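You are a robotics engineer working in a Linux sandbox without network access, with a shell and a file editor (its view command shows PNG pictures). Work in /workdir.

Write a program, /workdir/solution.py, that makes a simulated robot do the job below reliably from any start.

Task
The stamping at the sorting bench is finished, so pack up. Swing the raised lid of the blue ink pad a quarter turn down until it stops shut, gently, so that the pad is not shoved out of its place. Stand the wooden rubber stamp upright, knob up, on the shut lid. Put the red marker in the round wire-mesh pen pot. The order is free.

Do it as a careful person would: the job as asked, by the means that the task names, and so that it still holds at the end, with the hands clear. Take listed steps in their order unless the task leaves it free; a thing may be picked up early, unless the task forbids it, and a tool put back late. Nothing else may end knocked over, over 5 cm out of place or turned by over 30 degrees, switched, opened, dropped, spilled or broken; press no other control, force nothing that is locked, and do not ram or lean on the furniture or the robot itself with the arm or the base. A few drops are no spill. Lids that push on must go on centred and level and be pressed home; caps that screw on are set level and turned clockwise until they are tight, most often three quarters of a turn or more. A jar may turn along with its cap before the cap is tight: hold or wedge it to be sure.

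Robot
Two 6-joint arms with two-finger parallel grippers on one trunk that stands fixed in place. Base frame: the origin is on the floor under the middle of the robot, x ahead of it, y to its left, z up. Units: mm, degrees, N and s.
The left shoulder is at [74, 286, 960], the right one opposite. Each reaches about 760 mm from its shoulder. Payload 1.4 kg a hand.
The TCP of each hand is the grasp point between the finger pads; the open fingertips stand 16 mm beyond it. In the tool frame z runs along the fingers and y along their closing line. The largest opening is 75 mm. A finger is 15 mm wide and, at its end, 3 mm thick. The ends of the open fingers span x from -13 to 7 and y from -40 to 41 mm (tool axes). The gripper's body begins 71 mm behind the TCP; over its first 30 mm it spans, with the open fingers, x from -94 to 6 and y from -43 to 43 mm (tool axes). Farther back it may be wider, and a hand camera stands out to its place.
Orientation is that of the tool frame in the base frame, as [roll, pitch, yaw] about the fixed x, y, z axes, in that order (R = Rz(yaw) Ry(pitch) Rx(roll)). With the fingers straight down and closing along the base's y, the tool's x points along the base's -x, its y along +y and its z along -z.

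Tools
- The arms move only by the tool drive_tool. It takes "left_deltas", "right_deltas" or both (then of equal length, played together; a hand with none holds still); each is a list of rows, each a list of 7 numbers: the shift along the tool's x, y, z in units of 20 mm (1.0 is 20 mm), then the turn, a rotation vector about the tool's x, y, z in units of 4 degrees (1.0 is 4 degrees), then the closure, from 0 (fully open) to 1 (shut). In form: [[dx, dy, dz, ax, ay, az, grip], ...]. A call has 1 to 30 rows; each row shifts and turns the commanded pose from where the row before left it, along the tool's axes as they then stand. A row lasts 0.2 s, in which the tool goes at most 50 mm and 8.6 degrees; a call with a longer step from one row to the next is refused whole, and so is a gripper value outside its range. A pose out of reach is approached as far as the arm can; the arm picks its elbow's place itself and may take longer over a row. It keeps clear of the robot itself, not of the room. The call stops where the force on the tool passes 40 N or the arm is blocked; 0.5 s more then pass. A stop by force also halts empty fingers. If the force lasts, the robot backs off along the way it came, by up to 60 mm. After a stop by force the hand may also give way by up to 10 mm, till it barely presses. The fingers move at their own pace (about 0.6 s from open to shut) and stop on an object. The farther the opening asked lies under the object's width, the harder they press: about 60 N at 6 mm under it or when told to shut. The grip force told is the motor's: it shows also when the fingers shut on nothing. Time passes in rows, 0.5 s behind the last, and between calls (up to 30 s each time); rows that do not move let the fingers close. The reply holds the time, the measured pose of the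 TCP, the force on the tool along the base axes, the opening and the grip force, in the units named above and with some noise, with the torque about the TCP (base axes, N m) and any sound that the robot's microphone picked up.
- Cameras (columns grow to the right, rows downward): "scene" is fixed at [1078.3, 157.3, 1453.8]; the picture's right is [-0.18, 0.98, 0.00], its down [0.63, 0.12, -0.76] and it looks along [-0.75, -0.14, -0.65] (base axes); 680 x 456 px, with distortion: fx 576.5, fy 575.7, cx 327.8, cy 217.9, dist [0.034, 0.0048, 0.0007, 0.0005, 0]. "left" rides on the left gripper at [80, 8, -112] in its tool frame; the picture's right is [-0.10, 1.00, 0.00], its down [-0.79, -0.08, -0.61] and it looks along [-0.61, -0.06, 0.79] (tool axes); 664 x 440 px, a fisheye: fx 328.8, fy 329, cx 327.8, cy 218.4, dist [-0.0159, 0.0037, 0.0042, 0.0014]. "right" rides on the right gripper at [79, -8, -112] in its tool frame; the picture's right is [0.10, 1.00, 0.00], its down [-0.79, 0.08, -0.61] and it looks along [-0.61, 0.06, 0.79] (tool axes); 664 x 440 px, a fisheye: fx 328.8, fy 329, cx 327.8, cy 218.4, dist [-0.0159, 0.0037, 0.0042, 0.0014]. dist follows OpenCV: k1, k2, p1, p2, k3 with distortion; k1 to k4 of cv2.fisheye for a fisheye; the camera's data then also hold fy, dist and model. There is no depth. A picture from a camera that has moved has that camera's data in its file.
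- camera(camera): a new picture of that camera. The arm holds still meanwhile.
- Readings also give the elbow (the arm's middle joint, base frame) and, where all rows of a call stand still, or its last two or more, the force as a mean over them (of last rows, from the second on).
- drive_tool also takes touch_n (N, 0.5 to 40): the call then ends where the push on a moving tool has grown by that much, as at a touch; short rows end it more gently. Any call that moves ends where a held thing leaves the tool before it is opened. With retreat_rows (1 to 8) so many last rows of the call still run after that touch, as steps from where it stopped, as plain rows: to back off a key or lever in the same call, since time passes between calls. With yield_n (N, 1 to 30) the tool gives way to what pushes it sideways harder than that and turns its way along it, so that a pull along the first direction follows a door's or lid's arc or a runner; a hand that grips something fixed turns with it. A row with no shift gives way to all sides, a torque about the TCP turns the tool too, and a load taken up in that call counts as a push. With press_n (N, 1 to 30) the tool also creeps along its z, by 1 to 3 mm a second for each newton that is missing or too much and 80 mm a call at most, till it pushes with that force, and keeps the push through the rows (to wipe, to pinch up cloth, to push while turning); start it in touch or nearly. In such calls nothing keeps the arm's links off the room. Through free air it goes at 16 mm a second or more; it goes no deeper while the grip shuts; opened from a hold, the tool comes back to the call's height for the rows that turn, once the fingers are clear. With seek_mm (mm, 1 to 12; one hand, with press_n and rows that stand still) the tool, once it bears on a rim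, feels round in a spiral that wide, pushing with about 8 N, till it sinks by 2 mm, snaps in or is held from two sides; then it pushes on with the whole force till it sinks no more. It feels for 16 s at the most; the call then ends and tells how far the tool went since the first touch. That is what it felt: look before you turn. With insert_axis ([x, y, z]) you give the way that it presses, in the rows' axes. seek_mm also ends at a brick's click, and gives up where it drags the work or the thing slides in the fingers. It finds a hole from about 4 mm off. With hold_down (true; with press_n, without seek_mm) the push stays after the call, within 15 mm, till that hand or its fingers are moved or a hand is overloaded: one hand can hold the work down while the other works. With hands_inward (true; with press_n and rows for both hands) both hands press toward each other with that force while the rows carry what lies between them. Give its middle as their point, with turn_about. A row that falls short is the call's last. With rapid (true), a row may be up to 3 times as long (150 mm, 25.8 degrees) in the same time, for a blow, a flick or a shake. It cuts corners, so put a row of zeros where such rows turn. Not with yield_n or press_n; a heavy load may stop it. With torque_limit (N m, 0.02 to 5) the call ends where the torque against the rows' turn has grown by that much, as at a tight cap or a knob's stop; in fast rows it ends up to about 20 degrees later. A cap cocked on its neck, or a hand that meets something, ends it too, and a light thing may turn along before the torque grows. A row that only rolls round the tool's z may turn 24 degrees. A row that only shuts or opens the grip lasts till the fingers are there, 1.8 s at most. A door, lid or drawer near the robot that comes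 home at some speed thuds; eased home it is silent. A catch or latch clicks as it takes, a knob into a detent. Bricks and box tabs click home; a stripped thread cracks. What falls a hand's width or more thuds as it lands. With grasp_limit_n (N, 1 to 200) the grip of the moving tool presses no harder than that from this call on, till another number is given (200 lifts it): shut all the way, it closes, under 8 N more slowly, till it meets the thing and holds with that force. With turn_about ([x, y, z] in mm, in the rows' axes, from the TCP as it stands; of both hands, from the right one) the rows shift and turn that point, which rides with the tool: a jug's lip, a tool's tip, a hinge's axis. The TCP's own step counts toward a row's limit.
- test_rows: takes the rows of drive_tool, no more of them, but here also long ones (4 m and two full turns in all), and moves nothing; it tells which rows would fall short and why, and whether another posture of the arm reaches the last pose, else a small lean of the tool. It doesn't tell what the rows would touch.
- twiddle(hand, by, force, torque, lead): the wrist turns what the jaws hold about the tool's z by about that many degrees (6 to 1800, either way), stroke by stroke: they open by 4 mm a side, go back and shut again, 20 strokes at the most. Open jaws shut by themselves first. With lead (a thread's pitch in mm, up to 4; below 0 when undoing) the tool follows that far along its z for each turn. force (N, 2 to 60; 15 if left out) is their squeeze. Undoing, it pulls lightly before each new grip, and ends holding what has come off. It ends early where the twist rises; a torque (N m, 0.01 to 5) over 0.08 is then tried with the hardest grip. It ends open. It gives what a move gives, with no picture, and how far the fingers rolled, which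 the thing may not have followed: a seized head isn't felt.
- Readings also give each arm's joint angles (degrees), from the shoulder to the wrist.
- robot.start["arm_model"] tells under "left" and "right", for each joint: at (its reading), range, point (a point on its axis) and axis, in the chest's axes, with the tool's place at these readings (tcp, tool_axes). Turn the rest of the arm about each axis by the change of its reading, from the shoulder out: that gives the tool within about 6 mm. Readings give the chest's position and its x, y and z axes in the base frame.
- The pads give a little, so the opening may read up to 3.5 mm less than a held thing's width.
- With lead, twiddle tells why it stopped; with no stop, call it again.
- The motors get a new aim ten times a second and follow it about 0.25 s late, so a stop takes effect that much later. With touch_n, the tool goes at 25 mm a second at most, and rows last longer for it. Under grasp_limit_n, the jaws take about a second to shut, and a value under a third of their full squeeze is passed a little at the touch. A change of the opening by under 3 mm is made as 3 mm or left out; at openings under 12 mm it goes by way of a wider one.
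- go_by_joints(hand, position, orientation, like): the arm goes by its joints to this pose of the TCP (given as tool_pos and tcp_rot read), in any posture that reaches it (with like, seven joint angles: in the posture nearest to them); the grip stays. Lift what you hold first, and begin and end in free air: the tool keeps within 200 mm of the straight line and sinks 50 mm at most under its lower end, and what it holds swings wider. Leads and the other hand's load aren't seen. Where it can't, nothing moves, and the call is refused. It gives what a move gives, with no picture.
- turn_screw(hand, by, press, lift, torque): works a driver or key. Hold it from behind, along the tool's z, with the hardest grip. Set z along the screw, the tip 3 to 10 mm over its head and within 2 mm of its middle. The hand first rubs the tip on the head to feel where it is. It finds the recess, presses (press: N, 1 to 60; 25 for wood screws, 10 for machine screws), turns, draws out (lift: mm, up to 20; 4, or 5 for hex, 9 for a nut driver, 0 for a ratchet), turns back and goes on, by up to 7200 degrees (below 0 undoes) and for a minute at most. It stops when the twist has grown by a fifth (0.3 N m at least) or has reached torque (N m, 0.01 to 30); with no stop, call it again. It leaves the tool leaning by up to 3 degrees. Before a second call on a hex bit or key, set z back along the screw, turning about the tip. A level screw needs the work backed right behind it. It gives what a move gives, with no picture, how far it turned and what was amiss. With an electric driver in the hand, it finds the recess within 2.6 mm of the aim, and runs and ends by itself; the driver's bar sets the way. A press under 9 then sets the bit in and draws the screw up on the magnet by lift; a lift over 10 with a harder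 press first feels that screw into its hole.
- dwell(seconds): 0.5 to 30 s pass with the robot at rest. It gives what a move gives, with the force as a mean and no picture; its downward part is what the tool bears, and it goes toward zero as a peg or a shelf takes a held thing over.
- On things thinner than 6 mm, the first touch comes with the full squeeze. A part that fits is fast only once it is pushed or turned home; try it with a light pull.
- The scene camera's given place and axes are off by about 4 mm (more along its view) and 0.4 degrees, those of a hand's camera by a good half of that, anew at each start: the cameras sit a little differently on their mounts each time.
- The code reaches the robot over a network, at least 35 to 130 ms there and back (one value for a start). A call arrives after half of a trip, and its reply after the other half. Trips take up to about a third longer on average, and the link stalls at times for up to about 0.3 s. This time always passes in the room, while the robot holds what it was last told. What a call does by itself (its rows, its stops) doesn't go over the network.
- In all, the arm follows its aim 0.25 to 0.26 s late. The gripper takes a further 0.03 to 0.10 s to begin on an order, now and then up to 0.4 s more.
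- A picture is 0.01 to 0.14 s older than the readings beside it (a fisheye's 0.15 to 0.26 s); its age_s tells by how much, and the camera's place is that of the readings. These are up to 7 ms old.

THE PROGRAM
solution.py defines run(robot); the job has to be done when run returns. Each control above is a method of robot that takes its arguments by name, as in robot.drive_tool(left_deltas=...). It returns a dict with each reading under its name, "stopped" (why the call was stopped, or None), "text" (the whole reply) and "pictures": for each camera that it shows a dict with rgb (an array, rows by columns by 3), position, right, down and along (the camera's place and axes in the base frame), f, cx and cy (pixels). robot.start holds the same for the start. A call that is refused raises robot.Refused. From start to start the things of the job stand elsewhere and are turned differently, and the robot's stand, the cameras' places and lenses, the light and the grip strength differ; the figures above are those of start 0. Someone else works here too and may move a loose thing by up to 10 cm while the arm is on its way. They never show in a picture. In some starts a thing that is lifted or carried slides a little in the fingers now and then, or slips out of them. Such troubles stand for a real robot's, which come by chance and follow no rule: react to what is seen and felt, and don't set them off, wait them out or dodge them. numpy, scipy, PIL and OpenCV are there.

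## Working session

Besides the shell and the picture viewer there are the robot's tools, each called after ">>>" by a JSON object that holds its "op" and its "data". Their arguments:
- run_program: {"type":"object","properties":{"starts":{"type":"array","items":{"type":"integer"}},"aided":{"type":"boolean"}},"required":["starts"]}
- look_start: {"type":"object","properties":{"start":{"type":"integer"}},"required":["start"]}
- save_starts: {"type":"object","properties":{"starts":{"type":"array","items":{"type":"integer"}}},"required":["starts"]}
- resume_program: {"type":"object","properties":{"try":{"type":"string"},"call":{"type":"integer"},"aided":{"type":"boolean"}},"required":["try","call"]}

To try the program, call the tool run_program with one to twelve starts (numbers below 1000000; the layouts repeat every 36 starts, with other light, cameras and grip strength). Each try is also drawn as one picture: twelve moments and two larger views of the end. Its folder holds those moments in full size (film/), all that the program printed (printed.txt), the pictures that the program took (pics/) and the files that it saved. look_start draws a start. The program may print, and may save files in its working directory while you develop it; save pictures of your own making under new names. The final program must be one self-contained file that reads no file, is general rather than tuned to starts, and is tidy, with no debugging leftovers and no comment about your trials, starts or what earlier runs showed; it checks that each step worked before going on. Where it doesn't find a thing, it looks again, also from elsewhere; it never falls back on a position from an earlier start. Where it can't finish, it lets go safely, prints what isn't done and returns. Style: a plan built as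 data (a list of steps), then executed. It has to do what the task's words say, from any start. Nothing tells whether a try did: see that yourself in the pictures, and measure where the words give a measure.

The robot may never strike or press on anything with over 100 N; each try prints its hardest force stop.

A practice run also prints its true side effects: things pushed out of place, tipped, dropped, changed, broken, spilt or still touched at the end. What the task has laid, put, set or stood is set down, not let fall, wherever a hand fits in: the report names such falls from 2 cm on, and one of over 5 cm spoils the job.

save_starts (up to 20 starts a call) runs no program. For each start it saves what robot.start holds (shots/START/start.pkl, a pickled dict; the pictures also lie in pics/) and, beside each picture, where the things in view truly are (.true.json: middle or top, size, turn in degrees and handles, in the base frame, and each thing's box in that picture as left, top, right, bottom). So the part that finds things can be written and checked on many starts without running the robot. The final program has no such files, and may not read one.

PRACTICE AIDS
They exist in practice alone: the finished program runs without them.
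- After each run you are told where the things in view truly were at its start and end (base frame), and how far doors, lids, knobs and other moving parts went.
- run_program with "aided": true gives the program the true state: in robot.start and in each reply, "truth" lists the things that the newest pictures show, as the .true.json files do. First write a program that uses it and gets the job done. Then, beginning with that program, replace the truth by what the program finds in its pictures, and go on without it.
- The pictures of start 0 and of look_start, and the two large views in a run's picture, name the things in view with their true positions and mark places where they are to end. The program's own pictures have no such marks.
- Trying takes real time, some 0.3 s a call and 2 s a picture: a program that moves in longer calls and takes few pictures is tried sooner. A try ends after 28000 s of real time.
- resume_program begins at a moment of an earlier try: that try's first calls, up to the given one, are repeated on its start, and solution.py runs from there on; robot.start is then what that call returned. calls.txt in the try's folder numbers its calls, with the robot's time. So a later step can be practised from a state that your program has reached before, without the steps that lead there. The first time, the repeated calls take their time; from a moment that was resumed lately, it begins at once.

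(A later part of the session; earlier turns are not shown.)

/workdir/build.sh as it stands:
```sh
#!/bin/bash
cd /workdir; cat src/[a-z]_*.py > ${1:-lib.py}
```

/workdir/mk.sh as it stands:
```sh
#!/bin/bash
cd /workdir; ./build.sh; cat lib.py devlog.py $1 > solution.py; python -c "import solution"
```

>>> {"op": "run_program", "data": {"starts": [0,2,5,7,16,18,21,33], "aided": true}}

```text
start 0: the program ran to its end; ended at 500 s after 238 calls; force stops 0; side effects: none; picture: runs/064_start0/film.png
truly, at the start (base frame, mm): ink pad lid middle [424.0, -157.0, 764.0], turned to 85.0 degrees (shut 0.0, open 180.0); rubber stamp middle [567.0, -231.0, 759.0], turned 124.0 degrees; ink pad middle [463.0, -162.0, 726.0], turned 83.0 degrees; red marker middle [565.0, 55.0, 727.0], turned -90.0 degrees; pen pot middle [427.0, 309.0, 769.0], turned -148.0 degrees
truly, at the end (base frame, mm): ink pad lid middle [471.0, -157.0, 733.0], turned to -0.0 degrees (shut 0.0, open 180.0); rubber stamp middle [567.0, -231.0, 759.0], turned 124.0 degrees; ink pad middle [471.0, -157.0, 726.0], turned 82.0 degrees; red marker middle [565.0, 55.0, 727.0], turned -90.0 degrees; pen pot middle [427.0, 309.0, 769.0], turned -148.0 degrees; marker cap middle [631.0, 55.0, 727.0], turned -90.0 degrees; oblong transfer offcut middle [800.0, -277.0, 725.0], its own corners [[785.0, -252.0, 724.0], [787.0, -304.0, 724.0], [815.0, -303.0, 724.0], [813.0, -251.0, 724.0]], 100% lying open; oblong clear tub middle [799.0, -9.0, 754.0], turned -92.0 degrees; cut-out transfer middle [823.0, -261.0, 725.0], its own corners [[796.0, -236.0, 724.0], [797.0, -285.0, 726.0], [849.0, -267.0, 724.0], [849.0, -254.0, 724.0]], 100% lying open
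truly, parts that move: ink pad lid turns from 0 (shut) to 180 (open) degrees: 85 at the start, -0 to 180 on the way, -0 at the end
c16 at [  0. 106.   6.] swivel 50 # 47 left lid 180.0 pad [-5. -8.] 37.0
c0 at [ 0. 35. 64.] swivel -36 # 52 right lid 180.0 pad [-5. -8.] 37.0
#52 t107 setback: the ink pad is not as it was thought to be
#56 t119 setback: the lid is not seen to be shut
c7 at [ 34. 106.   6.] swivel 10 # 85 left lid 85.3 pad [-2. -8.] 47.0
c0 at [ 0. 35. 64.] swivel -48 # 114 right lid 78.3 pad [-1. -6.] -1.0
#132 t285 setback: the ink pad is not where it was
#138 t319 setback: the lid is not seen to be shut
c0 at [ 0. 35. 66.] swivel -9 # 171 right lid 76.6 pad [18. -5.] 1.0
c0 at [ 0. 35. 67.] swivel -2 # 200 right lid 68.7 pad [ 7. -8.] -1.0
end # 230 right lid -0.0 pad [ 6. -8.] -1.0

start 2: the program ran to its end; ended at 165 s after 72 calls; force stops 0; side effects: none; picture: runs/064_start2/film.png
truly, at the start (base frame, mm): ink pad lid middle [618.0, -80.0, 764.0], turned to 85.0 degrees (shut 0.0, open 180.0); rubber stamp middle [430.0, -339.0, 759.0], turned -74.0 degrees; ink pad middle [601.0, -45.0, 726.0], turned -154.0 degrees; red marker middle [565.0, 55.0, 727.0], turned -90.0 degrees; pen pot middle [436.0, 207.0, 769.0], turned -167.0 degrees
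truly, at the end (base frame, mm): ink pad lid middle [609.0, -49.0, 733.0], turned to -0.0 degrees (shut 0.0, open 180.0); rubber stamp middle [430.0, -339.0, 759.0], turned -74.0 degrees; ink pad middle [609.0, -49.0, 726.0], turned -156.0 degrees; red marker middle [565.0, 55.0, 727.0], turned -90.0 degrees; pen pot middle [436.0, 207.0, 769.0], turned -167.0 degrees; marker cap middle [631.0, 55.0, 727.0], turned -90.0 degrees; oblong clear tub middle [799.0, -9.0, 754.0], turned -92.0 degrees; oblong transfer offcut middle [800.0, -277.0, 725.0], its own corners [[785.0, -252.0, 724.0], [787.0, -304.0, 724.0], [815.0, -303.0, 724.0], [813.0, -251.0, 724.0]], 100% lying open; cut-out transfer middle [823.0, -261.0, 725.0], its own corners [[796.0, -236.0, 724.0], [797.0, -285.0, 726.0], [849.0, -267.0, 724.0], [849.0, -254.0, 724.0]], 100% lying open; pointed transfer offcut middle [836.0, -311.0, 724.0], its own corners [[821.0, -301.0, 724.0], [821.0, -301.0, 724.0], [847.0, -323.0, 724.0], [850.0, -302.0, 724.0]], 100% lying open; coral bowl middle [964.0, -161.0, 763.0], turned -90.0 degrees
truly, parts that move: ink pad lid turns from 0 (shut) to 180 (open) degrees: 85 at the start, -0 to 180 on the way, -0 at the end
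c9 at [ 34. 106.   5.] swivel 0 # 43 right lid 82.0 pad [-6.  6.] -2.0
end # 69 right lid -0.0 pad [-6.  6.] -2.0

start 5: the program ran to its end; ended at 202 s after 95 calls; force stops 0; side effects: none; picture: runs/064_start5/film.png
truly, at the start (base frame, mm): ink pad lid middle [490.0, -53.0, 764.0], turned to 85.0 degrees (shut 0.0, open 180.0); rubber stamp middle [374.0, -112.0, 759.0], turned 70.0 degrees; ink pad middle [527.0, -40.0, 726.0], turned 109.0 degrees; red marker middle [515.0, 55.0, 727.0], turned -90.0 degrees; pen pot middle [574.0, 161.0, 769.0], turned 133.0 degrees; marker cap middle [581.0, 55.0, 727.0], turned -90.0 degrees
truly, at the end (base frame, mm): ink pad lid middle [537.0, -47.0, 733.0], turned to -0.0 degrees (shut 0.0, open 180.0); rubber stamp middle [374.0, -112.0, 759.0], turned 70.0 degrees; ink pad middle [537.0, -47.0, 726.0], turned 111.0 degrees; red marker middle [515.0, 55.0, 727.0], turned -90.0 degrees; pen pot middle [574.0, 161.0, 769.0], turned 133.0 degrees; marker cap middle [581.0, 55.0, 727.0], turned -90.0 degrees; oblong clear tub middle [749.0, -9.0, 754.0], turned -92.0 degrees; oblong transfer offcut middle [750.0, -277.0, 725.0], its own corners [[735.0, -252.0, 724.0], [737.0, -304.0, 724.0], [765.0, -303.0, 724.0], [763.0, -251.0, 724.0]], 100% lying open; cut-out transfer middle [773.0, -261.0, 725.0], its own corners [[746.0, -236.0, 724.0], [747.0, -285.0, 726.0], [799.0, -267.0, 724.0], [799.0, -254.0, 724.0]], 100% lying open; yellow paper scrap middle [795.0, 172.0, 724.0], its own corners [[786.0, 176.0, 724.0], [793.0, 163.0, 724.0], [803.0, 169.0, 724.0], [796.0, 182.0, 724.0]], 100% lying open; yellow paper scrap middle [831.0, 158.0, 724.0], its own corners [[828.0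, 167.0, 724.0], [823.0, 153.0, 724.0], [834.0, 149.0, 724.0], [839.0, 163.0, 724.0]], 100% lying open; pointed transfer offcut middle [786.0, -311.0, 724.0], its own corners [[771.0, -301.0, 724.0], [771.0, -301.0, 724.0], [797.0, -323.0, 724.0], [800.0, -302.0, 724.0]], 100% lying open; peach lid middle [742.0, 278.0, 732.0], turned -90.0 degrees; small blue button middle [872.0, 142.0, 729.0], turned -37.0 degrees; coral bowl middle [914.0, -161.0, 763.0], turned -90.0 degrees; low clear tub middle [924.0, -4.0, 750.0], turned -90.0 degrees
truly, parts that move: ink pad lid turns from 0 (shut) to 180 (open) degrees: 85 at the start, -0 to 180 on the way, -0 at the end
c20 at [ 34. 106.   5.] swivel 40 # 39 left lid 92.7 pad [-13.  -4.] 31.0
c2 at [30. 35. 68.] swivel -31 # 63 left lid 88.5 pad [-10.  -7.] 2.0
end # 91 right lid -0.0 pad [-10.  -8.] 2.0

start 7: the program ran to its end; ended at 220 s after 103 calls; force stops 0; side effects: none; picture: runs/064_start7/film.png
truly, at the start (base frame, mm): ink pad lid middle [457.0, -124.0, 764.0], turned to 85.0 degrees (shut 0.0, open 180.0); rubber stamp middle [328.0, -165.0, 759.0], turned 150.0 degrees; ink pad middle [418.0, -126.0, 726.0], turned -87.0 degrees; red marker middle [465.0, 5.0, 727.0], turned -90.0 degrees; pen pot middle [500.0, 90.0, 769.0], turned 180.0 degrees; marker cap middle [531.0, 5.0, 727.0], turned -90.0 degrees
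truly, at the end (base frame, mm): ink pad lid middle [424.0, -121.0, 733.0], turned to -0.0 degrees (shut 0.0, open 180.0); rubber stamp middle [328.0, -165.0, 759.0], turned 150.0 degrees; ink pad middle [424.0, -121.0, 726.0], turned -86.0 degrees; red marker middle [465.0, 5.0, 727.0], turned -90.0 degrees; pen pot middle [500.0, 90.0, 769.0], turned 180.0 degrees; marker cap middle [531.0, 5.0, 727.0], turned -90.0 degrees; oblong clear tub middle [699.0, -59.0, 754.0], turned -92.0 degrees; oblong transfer offcut middle [700.0, -327.0, 725.0], its own corners [[685.0, -302.0, 724.0], [687.0, -354.0, 724.0], [715.0, -353.0, 724.0], [713.0, -301.0, 724.0]], 100% lying open; cut-out transfer middle [723.0, -311.0, 725.0], its own corners [[696.0, -286.0, 724.0], [697.0, -335.0, 726.0], [749.0, -317.0, 724.0], [749.0, -304.0, 724.0]], 100% lying open; pointed transfer offcut middle [736.0, -361.0, 724.0], its own corners [[721.0, -351.0, 724.0], [721.0, -351.0, 724.0], [747.0, -373.0, 724.0], [750.0, -352.0, 724.0]], 100% lying open
truly, parts that move: ink pad lid turns from 0 (shut) to 180 (open) degrees: 85 at the start, -0 to 180 on the way, -0 at the end
c47 at [ 34. 106.   4.] swivel 40 # 43 right lid 83.3 pad [-1. -9.] 30.0
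c0 at [ 0. 35. 64.] swivel -29 # 71 right lid 76.3 pad [-5.  5.] 1.0
end # 99 right lid -0.0 pad [-5.  5.] 1.0

start 16: the program ran to its end; ended at 197 s after 96 calls; force stops 0; side effects: none; picture: runs/064_start16/film.png
truly, at the start (base frame, mm): ink pad lid middle [546.0, -148.0, 764.0], turned to 85.0 degrees (shut 0.0, open 180.0); rubber stamp middle [427.0, -262.0, 759.0], turned 146.0 degrees; ink pad middle [572.0, -119.0, 726.0], turned 138.0 degrees; red marker middle [565.0, 55.0, 727.0], turned -90.0 degrees; pen pot middle [448.0, 184.0, 769.0], turned -180.0 degrees
truly, at the end (base frame, mm): ink pad lid middle [580.0, -119.0, 733.0], turned to -0.0 degrees (shut 0.0, open 180.0); rubber stamp middle [427.0, -262.0, 759.0], turned 146.0 degrees; ink pad middle [580.0, -119.0, 726.0], turned 138.0 degrees; red marker middle [565.0, 55.0, 727.0], turned -90.0 degrees; pen pot middle [448.0, 184.0, 769.0], turned -180.0 degrees; marker cap middle [631.0, 55.0, 727.0], turned -90.0 degrees; large black button middle [749.0, -6.0, 730.0], turned -14.0 degrees; oblong clear tub middle [799.0, -9.0, 754.0], turned -92.0 degrees; oblong transfer offcut middle [800.0, -277.0, 725.0], its own corners [[785.0, -252.0, 724.0], [787.0, -304.0, 724.0], [815.0, -303.0, 724.0], [813.0, -251.0, 724.0]], 100% lying open; extra large white button middle [750.0, 58.0, 730.0], turned -73.0 degrees; cut-out transfer middle [823.0, -261.0, 725.0], its own corners [[796.0, -236.0, 724.0], [797.0, -285.0, 726.0], [849.0, -267.0, 724.0], [849.0, -254.0, 724.0]], 100% lying open; pointed transfer offcut middle [836.0, -311.0, 724.0], its own corners [[821.0, -301.0, 724.0], [821.0, -301.0, 724.0], [847.0, -323.0, 724.0], [850.0, -302.0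, 724.0]], 100% lying open; coral bowl middle [964.0, -161.0, 763.0], turned -90.0 degrees; blank grey slip middle [793.0, -493.0, 731.0], its own corners [[781.0, -466.0, 730.0], [784.0, -521.0, 730.0], [805.0, -520.0, 730.0], [802.0, -465.0, 729.0]], 100% lying open
truly, parts that move: ink pad lid turns from 0 (shut) to 180 (open) degrees: 85 at the start, -0 to 180 on the way, -0 at the end
c17 at [ 34. 106.   5.] swivel 40 # 36 left lid 82.9 pad [-14.   9.] 26.0
c3 at [ 0. 35. 69.] swivel -25 # 65 right lid 77.0 pad [-6. -5.] 0.0
end # 92 right lid -0.0 pad [-6. -7.] 0.0

start 18: the program ran to its end; ended at 295 s after 145 calls; force stops 0; side effects: none; picture: runs/064_start18/film.png
truly, at the start (base frame, mm): ink pad lid middle [468.0, -172.0, 764.0], turned to 85.0 degrees (shut 0.0, open 180.0); rubber stamp middle [332.0, -325.0, 759.0], turned -75.0 degrees; ink pad middle [429.0, -174.0, 726.0], turned -87.0 degrees; red marker middle [465.0, 5.0, 727.0], turned -90.0 degrees; pen pot middle [350.0, 139.0, 769.0], turned -155.0 degrees; marker cap middle [531.0, 5.0, 727.0], turned -90.0 degrees
truly, at the end (base frame, mm): ink pad lid middle [436.0, -174.0, 733.0], turned to -0.0 degrees (shut 0.0, open 180.0); rubber stamp middle [332.0, -325.0, 759.0], turned -75.0 degrees; ink pad middle [436.0, -174.0, 726.0], turned -88.0 degrees; red marker middle [465.0, 5.0, 727.0], turned -90.0 degrees; pen pot middle [350.0, 139.0, 769.0], turned -155.0 degrees; marker cap middle [531.0, 5.0, 727.0], turned -90.0 degrees; oblong clear tub middle [699.0, -59.0, 754.0], turned -92.0 degrees; oblong transfer offcut middle [700.0, -327.0, 725.0], its own corners [[685.0, -302.0, 724.0], [687.0, -354.0, 724.0], [715.0, -353.0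, 724.0], [713.0, -301.0, 724.0]], 100% lying open; cut-out transfer middle [723.0, -311.0, 725.0], its own corners [[696.0, -286.0, 724.0], [697.0, -335.0, 726.0], [749.0, -317.0, 724.0], [749.0, -304.0, 724.0]], 100% lying open; pointed transfer offcut middle [736.0, -361.0, 724.0], its own corners [[721.0, -351.0, 724.0], [721.0, -351.0, 724.0], [747.0, -373.0, 724.0], [750.0, -352.0, 724.0]], 100% lying open; coral bowl middle [864.0, -211.0, 763.0], turned -90.0 degrees
truly, parts that move: ink pad lid turns from 0 (shut) to 180 (open) degrees: 85 at the start, -0 to 180 on the way, -0 at the end
c1037 at [-34. 106.   2.] swivel -40 # 13 right lid 180.0 pad [0. 0.] 0.0
#13 t32 setback: there is no free way to take hold of the lid
#17 t46 setback: the lid is not seen to be shut
c24 at [-34. 106.   3.] swivel -50 # 46 right lid 86.9 pad [ 2. -4.] -46.0
#46 t107 setback: the right arm stopped short: stopped in row 1 (right hand): the held thing left the tool; the commanded pose is now the measured one
#51 t118 setback: the ink pad is not as it was thought to be
c0 at [ 0. 35. 64.] swivel 45 # 79 right lid 76.3 pad [12. 12.] -3.0
c0 at [ 0. 35. 64.] swivel 3 # 109 right lid 70.3 pad [0. 6.] -1.0
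end # 139 right lid -0.0 pad [0. 6.] -1.0

start 21: the program ran to its end; ended at 148 s after 65 calls; force stops 0; side effects: none; picture: runs/064_start21/film.png
truly, at the start (base frame, mm): ink pad lid middle [560.0, -74.0, 764.0], turned to 85.0 degrees (shut 0.0, open 180.0); rubber stamp middle [536.0, -239.0, 759.0], turned -96.0 degrees; ink pad middle [584.0, -43.0, 726.0], turned 142.0 degrees; red marker middle [565.0, 55.0, 727.0], turned -90.0 degrees; pen pot middle [476.0, 330.0, 769.0], turned -85.0 degrees; marker cap middle [631.0, 55.0, 727.0], turned -90.0 degrees
truly, at the end (base frame, mm): ink pad lid middle [591.0, -47.0, 733.0], turned to -0.0 degrees (shut 0.0, open 180.0); rubber stamp middle [536.0, -239.0, 759.0], turned -96.0 degrees; ink pad middle [591.0, -47.0, 726.0], turned 139.0 degrees; red marker middle [565.0, 55.0, 727.0], turned -90.0 degrees; pen pot middle [476.0, 330.0, 769.0], turned -85.0 degrees; marker cap middle [631.0, 55.0, 727.0], turned -90.0 degrees; oblong clear tub middle [799.0, -9.0, 754.0], turned -92.0 degrees; oblong transfer offcut middle [800.0, -277.0, 725.0], its own corners [[785.0, -252.0, 724.0], [787.0, -304.0, 724.0], [815.0, -303.0, 724.0], [813.0, -251.0, 724.0]], 100% lying open; cut-out transfer middle [824.0, -261.0, 725.0], its own corners [[797.0, -236.0, 724.0], [797.0, -285.0, 726.0], [849.0, -267.0, 724.0], [849.0, -254.0, 724.0]], 100% lying open; pointed transfer offcut middle [836.0, -311.0, 724.0], its own corners [[821.0, -301.0, 724.0], [821.0, -301.0, 724.0], [847.0, -323.0, 724.0], [850.0, -302.0, 724.0]], 100% lying open; yellow paper scrap middle [844.0, 172.0, 724.0], its own corners [[836.0, 176.0, 724.0], [843.0, 163.0, 724.0], [853.0, 169.0, 724.0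], [846.0, 182.0, 724.0]], 100% lying open; yellow paper scrap middle [881.0, 158.0, 724.0], its own corners [[878.0, 167.0, 724.0], [873.0, 153.0, 724.0], [884.0, 149.0, 724.0], [889.0, 163.0, 724.0]], 100% lying open; coral bowl middle [964.0, -161.0, 763.0], turned -90.0 degrees
truly, parts that move: ink pad lid turns from 0 (shut) to 180 (open) degrees: 85 at the start, -0 to 180 on the way, -0 at the end
c10 at [ 34. 106.   6.] swivel 0 # 38 left lid 87.4 pad [-7. -1.] -3.0
end # 62 right lid -0.0 pad [-8. -3.] -3.0

start 33: the program ran to its end; ended at 156 s after 68 calls; force stops 0; side effects: none; picture: runs/064_start33/film.png
truly, at the start (base frame, mm): ink pad lid middle [430.0, -164.0, 764.0], turned to 85.0 degrees (shut 0.0, open 180.0); rubber stamp middle [419.0, -333.0, 759.0], turned 10.0 degrees; ink pad middle [445.0, -128.0, 726.0], turned 157.0 degrees; red marker middle [515.0, 5.0, 727.0], turned -90.0 degrees; pen pot middle [502.0, 137.0, 769.0], turned 18.0 degrees; marker cap middle [581.0, 5.0, 727.0], turned -90.0 degrees
truly, at the end (base frame, mm): ink pad lid middle [451.0, -122.0, 733.0], turned to -0.0 degrees (shut 0.0, open 180.0); rubber stamp middle [419.0, -333.0, 759.0], turned 10.0 degrees; ink pad middle [451.0, -122.0, 726.0], turned 148.0 degrees; red marker middle [515.0, 5.0, 727.0], turned -90.0 degrees; pen pot middle [502.0, 137.0, 769.0], turned 18.0 degrees; marker cap middle [581.0, 5.0, 727.0], turned -90.0 degrees; oblong clear tub middle [749.0, -59.0, 754.0], turned -92.0 degrees; oblong transfer offcut middle [750.0, -327.0, 725.0], its own corners [[735.0, -302.0, 724.0], [737.0, -354.0, 724.0], [765.0, -353.0, 724.0], [763.0, -301.0, 724.0]], 100% lying open; cut-out transfer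 middle [773.0, -311.0, 725.0], its own corners [[746.0, -286.0, 724.0], [747.0, -335.0, 726.0], [799.0, -317.0, 724.0], [799.0, -304.0, 724.0]], 100% lying open; pointed transfer offcut middle [786.0, -361.0, 724.0], its own corners [[771.0, -351.0, 724.0], [771.0, -351.0, 724.0], [797.0, -373.0, 724.0], [800.0, -352.0, 724.0]], 100% lying open
truly, parts that move: ink pad lid turns from 0 (shut) to 180 (open) degrees: 85 at the start, -0 to 180 on the way, -0 at the end
c10 at [ 34. 106.   5.] swivel -10 # 37 left lid 90.6 pad [ 0. -5.] -9.0
end # 65 right lid -0.0 pad [-3. -9.] -9.0
```

```bash
cd /workdir && ./mk.sh; cat devlog.py | head -60
```

```text
# ======== development only
import pickle, time, traceback, sys
LOG = dict(views=[], moves=[], notes=[])
def _pp(p): return (np.array(p.at), np.array(p.axes))
def _sn(shape): return [k for k in 'OPEN_PAD LEANING_PAD FLAT_PAD SHUT_PAD MARKER POT FULL_POT STAMP STAMP_ON_LID STAMP_ON_SIDE STAMP_ON_END'.split() if globals()[k] is shape][0]
def _where(): return [f.name for f in traceback.extract_stack() if f.name in Job.__dict__ or f.name in ('lower', 'settle', 'grip')]
def _sg(s): return s and (_sn(s.shape), _pp(s.pose), s.score, s.tilt, s.sag)
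class _Spy:
    def __init__(s, robot):
        s.robot, s.start, s.Refused, s.n, s.t = robot, robot.start, robot.Refused, 0, 0
        if 'left' not in s.start['pictures']: s.start = dict(s.start, pictures={c: s.camera(camera=c)['pictures'][c] for c in ('left', 'right')})
    def camera(s, **k):
        s.n += 1; r = s.robot.camera(**k); s.last = r; s.t = r.get('t', s.t); return r
    def drive_tool(s, **k):
        s.n += 1; r = s.robot.drive_tool(**k); s.t = r['t']
        side = 'left' if 'left_deltas' in k else 'right'
        a = [x for x in JOB.arms if x.side == side][0]; aim = a.aim
        for row in k[side + '_deltas']: aim = aim @ Pose(np.array(row[:3]) * 20, Rotation.from_rotvec(np.array(row[3:6]) * 4, degrees=True).as_matrix())
        LOG['moves'].append(dict(n=s.n, t=r['t'], side=side, aim=_pp(aim), rows=len(k[side + '_deltas']), pos=r[side + '_tool_pos'], rot=r[side + '_tcp_rot'], F=r[side + '_contact_force'], T=r[side + '_wrist_torque'],
            w=r[side + '_gripper_width'], g=r[side + '_grasp_force'], q=r[side + '_joint angles'], stopped=r['stopped'], where=_where(),
            extra={k: v for k, v in r.items() if not k.startswith(('left_', 'right_', 'right joints', 'left joints', 'chest')) and k not in ('text', 't', 'stopped', 'truth', 'pictures')}))
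        return r
    def __getattr__(s, n): return getattr(s.robot, n)
_init = Job.__init__
def _i(self, robot):
    global JOB; JOB = self; _init(self, robot)
Job.__init__ = _i
_view = Job.view
def _v(self, arm=None):
    v = _view(self, arm)
    p = dict(v.picture); p['rgb'] = cv2.imencode('.png', np.asarray(p['rgb'], np.uint8))[1]
    v.entry = dict(n=self.robot.n, t=self.robot.t, cam=arm.side if arm else 'scene', picture=p, tcp=v.tcp, camera=_pp(v.camera), likeliest=v.likeliest, blind=np.packbits(v.blind), truth=self.robot.last.get('truth'), finds=[], notes=[],
        arms={a.side: dict(reading=_pp(a.reading), pose=_pp(a.pose), tilt=a.tilt, sag=a.sag, width=a.width, angles=a.angles, load=a.load and (_sn(a.load.shape), _pp(a.load.pose), _pp(a.load.grasped))) for a in self.arms},
        things={n: _sg(s) for n, s in self.things.items()}, where=_where())
    LOG['views'].append(v.entry); return v
Job.view = _v
def _wrap(name):
    f = getattr(View, name)
    def w(self, *a):
        r = f(self, *a)
        if hasattr(self, 'entry'):
            if name == 'area': self.entry['notes'].append(f'area {r:.0f}')
            else:
                old = a[0] if name == 'find_again' else None
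                self.entry['finds'].append(dict(kind=name, old=_sg(old), new=_sg(r[0] if name == 'find_any' and r else r or None), camera=_pp(self.camera), tcp=self.tcp, share=old and self.share_seen(old.shape, old.pose), offset=old and r and r.offset(old), all=self._all)); 
        self._all = []
        return r
    setattr(View, name, w)
for _n in ('find_again', 'find_any', 'area'): _wrap(_n)
_find = View.find
def _f(self, *a):
    r = _find(self, *a); self._all = getattr(self, '_all', []) + [_sg(x) for x in r]; return r
View.find = _f
_print = print
def print(*a):
    LOG['notes'].append((JOB.robot.n, JOB.robot.t, ' '.join(map(str, a)))); _print(f'#{JOB.robot.n} t{JOB.robot.t:.0f}', *a)
_run = run
def run(robot):
```

>>> {"op": "run_program", "data": {"starts": [86,87,88,89,90,91,92,93,94,95,96,97], "aided": true}}

```text
start 86: the program ran to its end; ended at 266 s after 142 calls; force stops 0; side effects: none; picture: runs/065_start86/film.png
truly, at the start (base frame, mm): ink pad lid middle [537.0, -284.0, 764.0], turned to 85.0 degrees (shut 0.0, open 180.0); rubber stamp middle [377.0, -172.0, 759.0], turned 3.0 degrees; ink pad middle [538.0, -245.0, 726.0], turned 179.0 degrees; red marker middle [515.0, 55.0, 727.0], turned -90.0 degrees; pen pot middle [356.0, 122.0, 769.0], turned -130.0 degrees; marker cap middle [581.0, 55.0, 727.0], turned -90.0 degrees
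truly, at the end (base frame, mm): ink pad lid middle [469.0, -248.0, 733.0], turned to -0.0 degrees (shut 0.0, open 180.0); rubber stamp middle [468.0, -248.0, 775.0], turned 0.0 degrees; ink pad middle [469.0, -248.0, 726.0], turned 179.0 degrees; red marker middle [360.0, 118.0, 814.0], turned 102.0 degrees; pen pot middle [356.0, 122.0, 769.0], turned -130.0 degrees
truly, parts that move: ink pad lid turns from 0 (shut) to 180 (open) degrees: 85 at the start, -0 to 85 on the way, -0 at the end; large catalogue cover turns from 0 (shut) to 178 (open) degrees: -0 at the start, -0 to -0 on the way, -0 at the end
#142 t266 All done.

start 87: the program ran to its end; ended at 230 s after 142 calls; force stops 0; side effects: none; picture: runs/065_start87/film.png
truly, at the start (base frame, mm): ink pad lid middle [357.0, -416.0, 764.0], turned to 85.0 degrees (shut 0.0, open 180.0); rubber stamp middle [265.0, -460.0, 759.0], turned 74.0 degrees; ink pad middle [353.0, -377.0, 726.0], turned -173.0 degrees; red marker middle [438.0, -289.0, 727.0], turned -135.0 degrees; pen pot middle [499.0, -8.0, 769.0], turned -156.0 degrees; marker cap middle [485.0, -337.0, 727.0], turned -135.0 degrees; oblong clear tub middle [559.0, -501.0, 754.0], turned -137.0 degrees
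truly, at the end (base frame, mm): ink pad lid middle [353.0, -377.0, 733.0], turned to -0.0 degrees (shut 0.0, open 180.0); rubber stamp middle [354.0, -375.0, 775.0], turned 9.0 degrees; ink pad middle [353.0, -377.0, 726.0], turned -173.0 degrees; red marker middle [483.0, 2.0, 803.0], turned 93.0 degrees; pen pot middle [499.0, -8.0, 769.0], turned -156.0 degrees; oblong transfer offcut middle [370.0, -691.0, 725.0], its own corners [[377.0, -663.0, 724.0], [342.0, -701.0, 724.0], [362.0, -720.0, 724.0], [398.0, -682.0, 724.0]], 100% lying open; cut-out transfer middle [398.0, -696.0, 725.0], its own corners [[397.0, -659.0, 724.0], [362.0, -695.0, 726.0], [412.0, -718.0, 724.0], [420.0, -709.0, 724.0]], 100% lying open; pointed transfer offcut middle [372.0, -740.0, 724.0], its own corners [[368.0, -723.0, 724.0], [368.0, -723.0, 724.0], [371.0, -756.0, 724.0], [388.0, -744.0, 724.0]], 100% lying open; oblong clear tub middle [559.0, -501.0, 754.0], turned -137.0 degrees; blank grey slip middle [212.0, -838.0, 731.0], its own corners [[223.0, -810.0, 730.0], [186.0, -852.0, 730.0], [201.0, -866.0, 730.0], [239.0, -825.0, 729.0]], 100% lying open
truly, parts that move: ink pad lid turns from 0 (shut) to 180 (open) degrees: 85 at the start, -0 to 85 on the way, -0 at the end
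#142 t230 All done.

start 88: the program ran to its end; ended at 256 s after 142 calls; force stops 0; side effects: none; picture: runs/065_start88/film.png
truly, at the start (base frame, mm): ink pad lid middle [546.0, -148.0, 764.0], turned to 85.0 degrees (shut 0.0, open 180.0); rubber stamp middle [427.0, -262.0, 759.0], turned 146.0 degrees; ink pad middle [572.0, -119.0, 726.0], turned 138.0 degrees; red marker middle [565.0, 55.0, 727.0], turned -90.0 degrees; pen pot middle [448.0, 184.0, 769.0], turned -180.0 degrees
truly, at the end (base frame, mm): ink pad lid middle [573.0, -119.0, 733.0], turned to -0.0 degrees (shut 0.0, open 180.0); rubber stamp middle [570.0, -118.0, 775.0], turned 139.0 degrees; ink pad middle [573.0, -119.0, 726.0], turned 138.0 degrees; red marker middle [454.0, 189.0, 814.0], turned 53.0 degrees; pen pot middle [448.0, 184.0, 769.0], turned -180.0 degrees
truly, parts that move: ink pad lid turns from 0 (shut) to 180 (open) degrees: 85 at the start, -0 to 85 on the way, -0 at the end
#142 t256 All done.

start 89: the program ran to its end; ended at 256 s after 145 calls; force stops 0; side effects: none; picture: runs/065_start89/film.png
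truly, at the start (base frame, mm): ink pad lid middle [438.0, -139.0, 764.0], turned to 85.0 degrees (shut 0.0, open 180.0); rubber stamp middle [366.0, -25.0, 759.0], turned 109.0 degrees; ink pad middle [475.0, -128.0, 726.0], turned 107.0 degrees; red marker middle [515.0, 105.0, 727.0], turned -90.0 degrees; pen pot middle [559.0, 280.0, 769.0], turned -1.0 degrees; marker cap middle [582.0, 105.0, 727.0], turned -90.0 degrees
truly, at the end (base frame, mm): ink pad lid middle [475.0, -128.0, 733.0], turned to -0.0 degrees (shut 0.0, open 180.0); rubber stamp middle [479.0, -130.0, 775.0], turned 106.0 degrees; ink pad middle [475.0, -128.0, 726.0], turned 107.0 degrees; red marker middle [547.0, 267.0, 803.0], turned 51.0 degrees; pen pot middle [559.0, 280.0, 769.0], turned -1.0 degrees
truly, parts that move: ink pad lid turns from 0 (shut) to 180 (open) degrees: 85 at the start, -0 to 85 on the way, -0 at the end
#145 t256 All done.

start 90: the program ran to its end; ended at 265 s after 145 calls; force stops 0; side effects: none; picture: runs/065_start90/film.png
truly, at the start (base frame, mm): ink pad lid middle [468.0, -172.0, 764.0], turned to 85.0 degrees (shut 0.0, open 180.0); rubber stamp middle [332.0, -325.0, 759.0], turned -75.0 degrees; ink pad middle [429.0, -174.0, 726.0], turned -87.0 degrees; red marker middle [465.0, 5.0, 727.0], turned -90.0 degrees; pen pot middle [350.0, 139.0, 769.0], turned -155.0 degrees; marker cap middle [531.0, 5.0, 727.0], turned -90.0 degrees
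truly, at the end (base frame, mm): ink pad lid middle [429.0, -174.0, 733.0], turned to -0.0 degrees (shut 0.0, open 180.0); rubber stamp middle [431.0, -174.0, 775.0], turned -87.0 degrees; ink pad middle [429.0, -174.0, 726.0], turned -87.0 degrees; red marker middle [358.0, 134.0, 814.0], turned -80.0 degrees; pen pot middle [350.0, 139.0, 769.0], turned -155.0 degrees
truly, parts that move: ink pad lid turns from 0 (shut) to 180 (open) degrees: 85 at the start, -0 to 85 on the way, -0 at the end
#145 t265 All done.

start 91: the program ran to its end; ended at 255 s after 142 calls; force stops 0; side effects: none; picture: runs/065_start91/film.png
truly, at the start (base frame, mm): ink pad lid middle [500.0, -94.0, 764.0], turned to 85.0 degrees (shut 0.0, open 180.0); rubber stamp middle [351.0, -317.0, 759.0], turned 153.0 degrees; ink pad middle [500.0, -133.0, 726.0], turned 0.0 degrees; red marker middle [515.0, 55.0, 727.0], turned -90.0 degrees; pen pot middle [347.0, 146.0, 769.0], turned 17.0 degrees; marker cap middle [581.0, 55.0, 727.0], turned -90.0 degrees
truly, at the end (base frame, mm): ink pad lid middle [500.0, -133.0, 733.0], turned to -0.0 degrees (shut 0.0, open 180.0); rubber stamp middle [505.0, -131.0, 775.0], turned 165.0 degrees; ink pad middle [500.0, -133.0, 726.0], turned 0.0 degrees; red marker middle [429.0, 146.0, 814.0], turned 47.0 degrees; pen pot middle [433.0, 149.0, 769.0], turned 14.0 degrees
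truly, parts that move: ink pad lid turns from 0 (shut) to 180 (open) degrees: 85 at the start, -0 to 85 on the way, -0 at the end
#142 t255 All done.

start 92: the program ran to its end; ended at 250 s after 147 calls; force stops 0; side effects: none; picture: runs/065_start92/film.png
truly, at the start (base frame, mm): ink pad lid middle [297.0, -400.0, 764.0], turned to 85.0 degrees (shut 0.0, open 180.0); rubber stamp middle [166.0, -522.0, 759.0], turned 46.0 degrees; ink pad middle [277.0, -433.0, 726.0], turned -32.0 degrees; red marker middle [403.0, -325.0, 727.0], turned -135.0 degrees; pen pot middle [453.0, -42.0, 769.0], turned -102.0 degrees; marker cap middle [450.0, -372.0, 727.0], turned -135.0 degrees; oblong clear tub middle [523.0, -536.0, 754.0], turned -137.0 degrees
truly, at the end (base frame, mm): ink pad lid middle [276.0, -433.0, 733.0], turned to -0.0 degrees (shut 0.0, open 180.0); rubber stamp middle [274.0, -434.0, 775.0], turned 143.0 degrees; ink pad middle [276.0, -433.0, 726.0], turned -32.0 degrees; red marker middle [461.0, -26.0, 803.0], turned 143.0 degrees; pen pot middle [453.0, -41.0, 769.0], turned -102.0 degrees; oblong transfer offcut middle [335.0, -727.0, 725.0], its own corners [[342.0, -698.0, 724.0], [307.0, -736.0, 724.0], [327.0, -755.0, 724.0], [363.0, -717.0, 724.0]], 100% lying open; cut-out transfer middle [363.0, -731.0, 725.0], its own corners [[361.0, -695.0, 724.0], [327.0, -730.0, 726.0], [376.0, -753.0, 724.0], [385.0, -744.0, 724.0]], 100% lying open; oblong clear tub middle [523.0, -536.0, 754.0], turned -137.0 degrees; pointed transfer offcut middle [337.0, -776.0, 724.0], its own corners [[333.0, -758.0, 724.0], [333.0, -758.0, 724.0], [335.0, -792.0, 724.0], [352.0, -779.0, 724.0]], 100% lying open
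truly, parts that move: ink pad lid turns from 0 (shut) to 180 (open) degrees: 85 at the start, -0 to 85 on the way, -0 at the end; large catalogue cover turns from 0 (shut) to 178 (open) degrees: -0 at the start, -0 to -0 on the way, -0 at the end
#147 t250 All done.

start 93: the program ran to its end; ended at 417 s after 236 calls; force stops 0; side effects: none; picture: runs/065_start93/film.png
truly, at the start (base frame, mm): ink pad lid middle [560.0, -74.0, 764.0], turned to 85.0 degrees (shut 0.0, open 180.0); rubber stamp middle [536.0, -239.0, 759.0], turned -96.0 degrees; ink pad middle [584.0, -43.0, 726.0], turned 142.0 degrees; red marker middle [565.0, 55.0, 727.0], turned -90.0 degrees; pen pot middle [476.0, 330.0, 769.0], turned -85.0 degrees
truly, at the end (base frame, mm): ink pad lid middle [604.0, -74.0, 733.0], turned to -0.0 degrees (shut 0.0, open 180.0); rubber stamp middle [613.0, -78.0, 775.0], turned -44.0 degrees; ink pad middle [604.0, -74.0, 726.0], turned 135.0 degrees; red marker middle [467.0, 315.0, 803.0], turned 61.0 degrees; pen pot middle [476.0, 330.0, 769.0], turned -85.0 degrees; marker cap middle [482.0, 348.0, 746.0], turned 61.0 degrees
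truly, parts that move: ink pad lid turns from 0 (shut) to 180 (open) degrees: 85 at the start, -0 to 85 on the way, -0 at the end; large catalogue cover turns from 0 (shut) to 178 (open) degrees: -0 at the start, -0 to -0 on the way, -0 at the end
#17 t46 setback: the ink pad is not where it was
#23 t80 setback: the ink pad is not as it was thought to be
#178 t326 setback: the stamp is not standing on the lid
#236 t417 All done.

start 94: the program ran to its end; ended at 742 s after 361 calls; force stops 0; side effects: none; picture: runs/065_start94/film.png
truly, at the start (base frame, mm): ink pad lid middle [560.0, -45.0, 764.0], turned to 85.0 degrees (shut 0.0, open 180.0); rubber stamp middle [377.0, -84.0, 759.0], turned 128.0 degrees; ink pad middle [537.0, -14.0, 726.0], turned -143.0 degrees; red marker middle [515.0, 105.0, 727.0], turned -90.0 degrees; pen pot middle [496.0, 242.0, 769.0], turned 57.0 degrees; marker cap middle [581.0, 105.0, 727.0], turned -90.0 degrees
truly, at the end (base frame, mm): ink pad lid middle [443.0, 18.0, 733.0], turned to -0.0 degrees (shut 0.0, open 180.0); rubber stamp middle [442.0, 22.0, 775.0], turned 50.0 degrees; ink pad middle [443.0, 18.0, 726.0], turned -129.0 degrees; red marker middle [486.0, 227.0, 802.0], turned 72.0 degrees; pen pot middle [496.0, 242.0, 769.0], turned 57.0 degrees
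truly, parts that move: ink pad lid turns from 0 (shut) to 180 (open) degrees: 85 at the start, -0 to 180 on the way, -0 at the end
#21 t49 setback: the ink pad has been moved
#26 t61 setback: the ink pad is not as it was thought to be
#59 t126 setback: the right arm stopped short: stopped in row 26 (right hand): the held thing left the tool; the commanded pose is now the measured one
#64 t136 setback: the lid is not seen to be shut
#165 t354 setback: the ink pad has been moved
#169 t362 setback: the lid is not seen to be shut
#243 t474 setback: the lid is not shut
#243 t474 setback: the stamp is not standing on the lid
#244 t474 setback: the lid is not shut
#244 t474 setback: the stamp is not standing on the lid
#245 t474 setback: the lid is not shut
#245 t474 setback: the stamp is not standing on the lid
#300 t632 setback: the lid is not seen to be shut
#361 t742 All done.

start 95: the program ran to its end; ended at 422 s after 227 calls; force stops 0; side effects: none; picture: runs/065_start95/film.png
truly, at the start (base frame, mm): ink pad lid middle [567.0, -233.0, 764.0], turned to 85.0 degrees (shut 0.0, open 180.0); rubber stamp middle [388.0, -290.0, 759.0], turned 69.0 degrees; ink pad middle [528.0, -233.0, 726.0], turned -90.0 degrees; red marker middle [565.0, 5.0, 727.0], turned -90.0 degrees; pen pot middle [422.0, 99.0, 769.0], turned 52.0 degrees
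truly, at the end (base frame, mm): ink pad lid middle [548.0, -231.0, 733.0], turned to -0.0 degrees (shut 0.0, open 180.0); rubber stamp middle [553.0, -230.0, 775.0], turned 68.0 degrees; ink pad middle [548.0, -231.0, 726.0], turned -95.0 degrees; red marker middle [424.0, 117.0, 802.0], turned -113.0 degrees; pen pot middle [422.0, 99.0, 769.0], turned 52.0 degrees
truly, parts that move: ink pad lid turns from 0 (shut) to 180 (open) degrees: 85 at the start, -0 to 95.8 on the way, -0 at the end; large catalogue cover turns from 0 (shut) to 178 (open) degrees: -0 at the start, -0 to -0 on the way, -0 at the end
#6 t26 setback: the ink pad is not as it was thought to be
#10 t36 setback: the lid is not seen to be shut
#13 t50 setback: there is no free way to take hold of the lid
#17 t59 setback: the ink pad is not as it was thought to be
#227 t422 All done.

start 96: the program ran to its end; ended at 637 s after 352 calls; force stops 0; side effects: none; picture: runs/065_start96/film.png
truly, at the start (base frame, mm): ink pad lid middle [565.0, -71.0, 764.0], turned to 85.0 degrees (shut 0.0, open 180.0); rubber stamp middle [440.0, -207.0, 759.0], turned -170.0 degrees; ink pad middle [562.0, -110.0, 726.0], turned -5.0 degrees; red marker middle [615.0, 55.0, 727.0], turned -90.0 degrees; pen pot middle [470.0, 274.0, 769.0], turned -116.0 degrees
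truly, at the end (base frame, mm): ink pad lid middle [562.0, -110.0, 733.0], turned to -0.0 degrees (shut 0.0, open 180.0); rubber stamp middle [566.0, -109.0, 775.0], turned 174.0 degrees; ink pad middle [562.0, -110.0, 726.0], turned -5.0 degrees; red marker middle [483.0, 287.0, 803.0], turned 178.0 degrees; pen pot middle [470.0, 274.0, 769.0], turned -116.0 degrees; marker cap middle [452.0, 270.0, 747.0], turned 178.0 degrees
truly, parts that move: ink pad lid turns from 0 (shut) to 180 (open) degrees: 85 at the start, -0 to 85 on the way, -0 at the end
#54 t120 setback: the left arm stopped short: the red marker slipped out
#55 t122 setback: there is no free way to move the left hand
#105 t224 setback: there is no free way to take the red marker
#105 t224 setback: the marker is not in the pot
#138 t281 setback: the pen pot is not where it was
#142 t286 setback: the pen pot is not where it was
#146 t293 setback: the pen pot is not where it was
#170 t332 setback: the marker is not in the pot
#254 t480 setback: the pen pot is not where it was
#258 t485 setback: the pen pot is not where it was
#262 t490 setback: the pen pot is not where it was
#285 t530 setback: the marker is not in the pot
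#352 t637 All done.

start 97: the program ran to its end; ended at 247 s after 149 calls; force stops 0; side effects: none; picture: runs/065_start97/film.png
truly, at the start (base frame, mm): ink pad lid middle [552.0, -213.0, 764.0], turned to 85.0 degrees (shut 0.0, open 180.0); rubber stamp middle [306.0, -258.0, 759.0], turned -93.0 degrees; ink pad middle [530.0, -181.0, 726.0], turned -145.0 degrees; red marker middle [465.0, 105.0, 727.0], turned -90.0 degrees; pen pot middle [490.0, 282.0, 769.0], turned 84.0 degrees; marker cap middle [532.0, 105.0, 727.0], turned -90.0 degrees
truly, at the end (base frame, mm): ink pad lid middle [530.0, -181.0, 733.0], turned to -0.0 degrees (shut 0.0, open 180.0); rubber stamp middle [531.0, -178.0, 775.0], turned -133.0 degrees; ink pad middle [530.0, -181.0, 726.0], turned -145.0 degrees; red marker middle [482.0, 298.0, 803.0], turned 61.0 degrees; pen pot middle [490.0, 282.0, 769.0], turned 84.0 degrees
truly, parts that move: ink pad lid turns from 0 (shut) to 180 (open) degrees: 85 at the start, -0 to 85 on the way, -0 at the end; large catalogue cover turns from 0 (shut) to 178 (open) degrees: -0 at the start, -0 to -0 on the way, -0 at the end
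#149 t247 All done.
```

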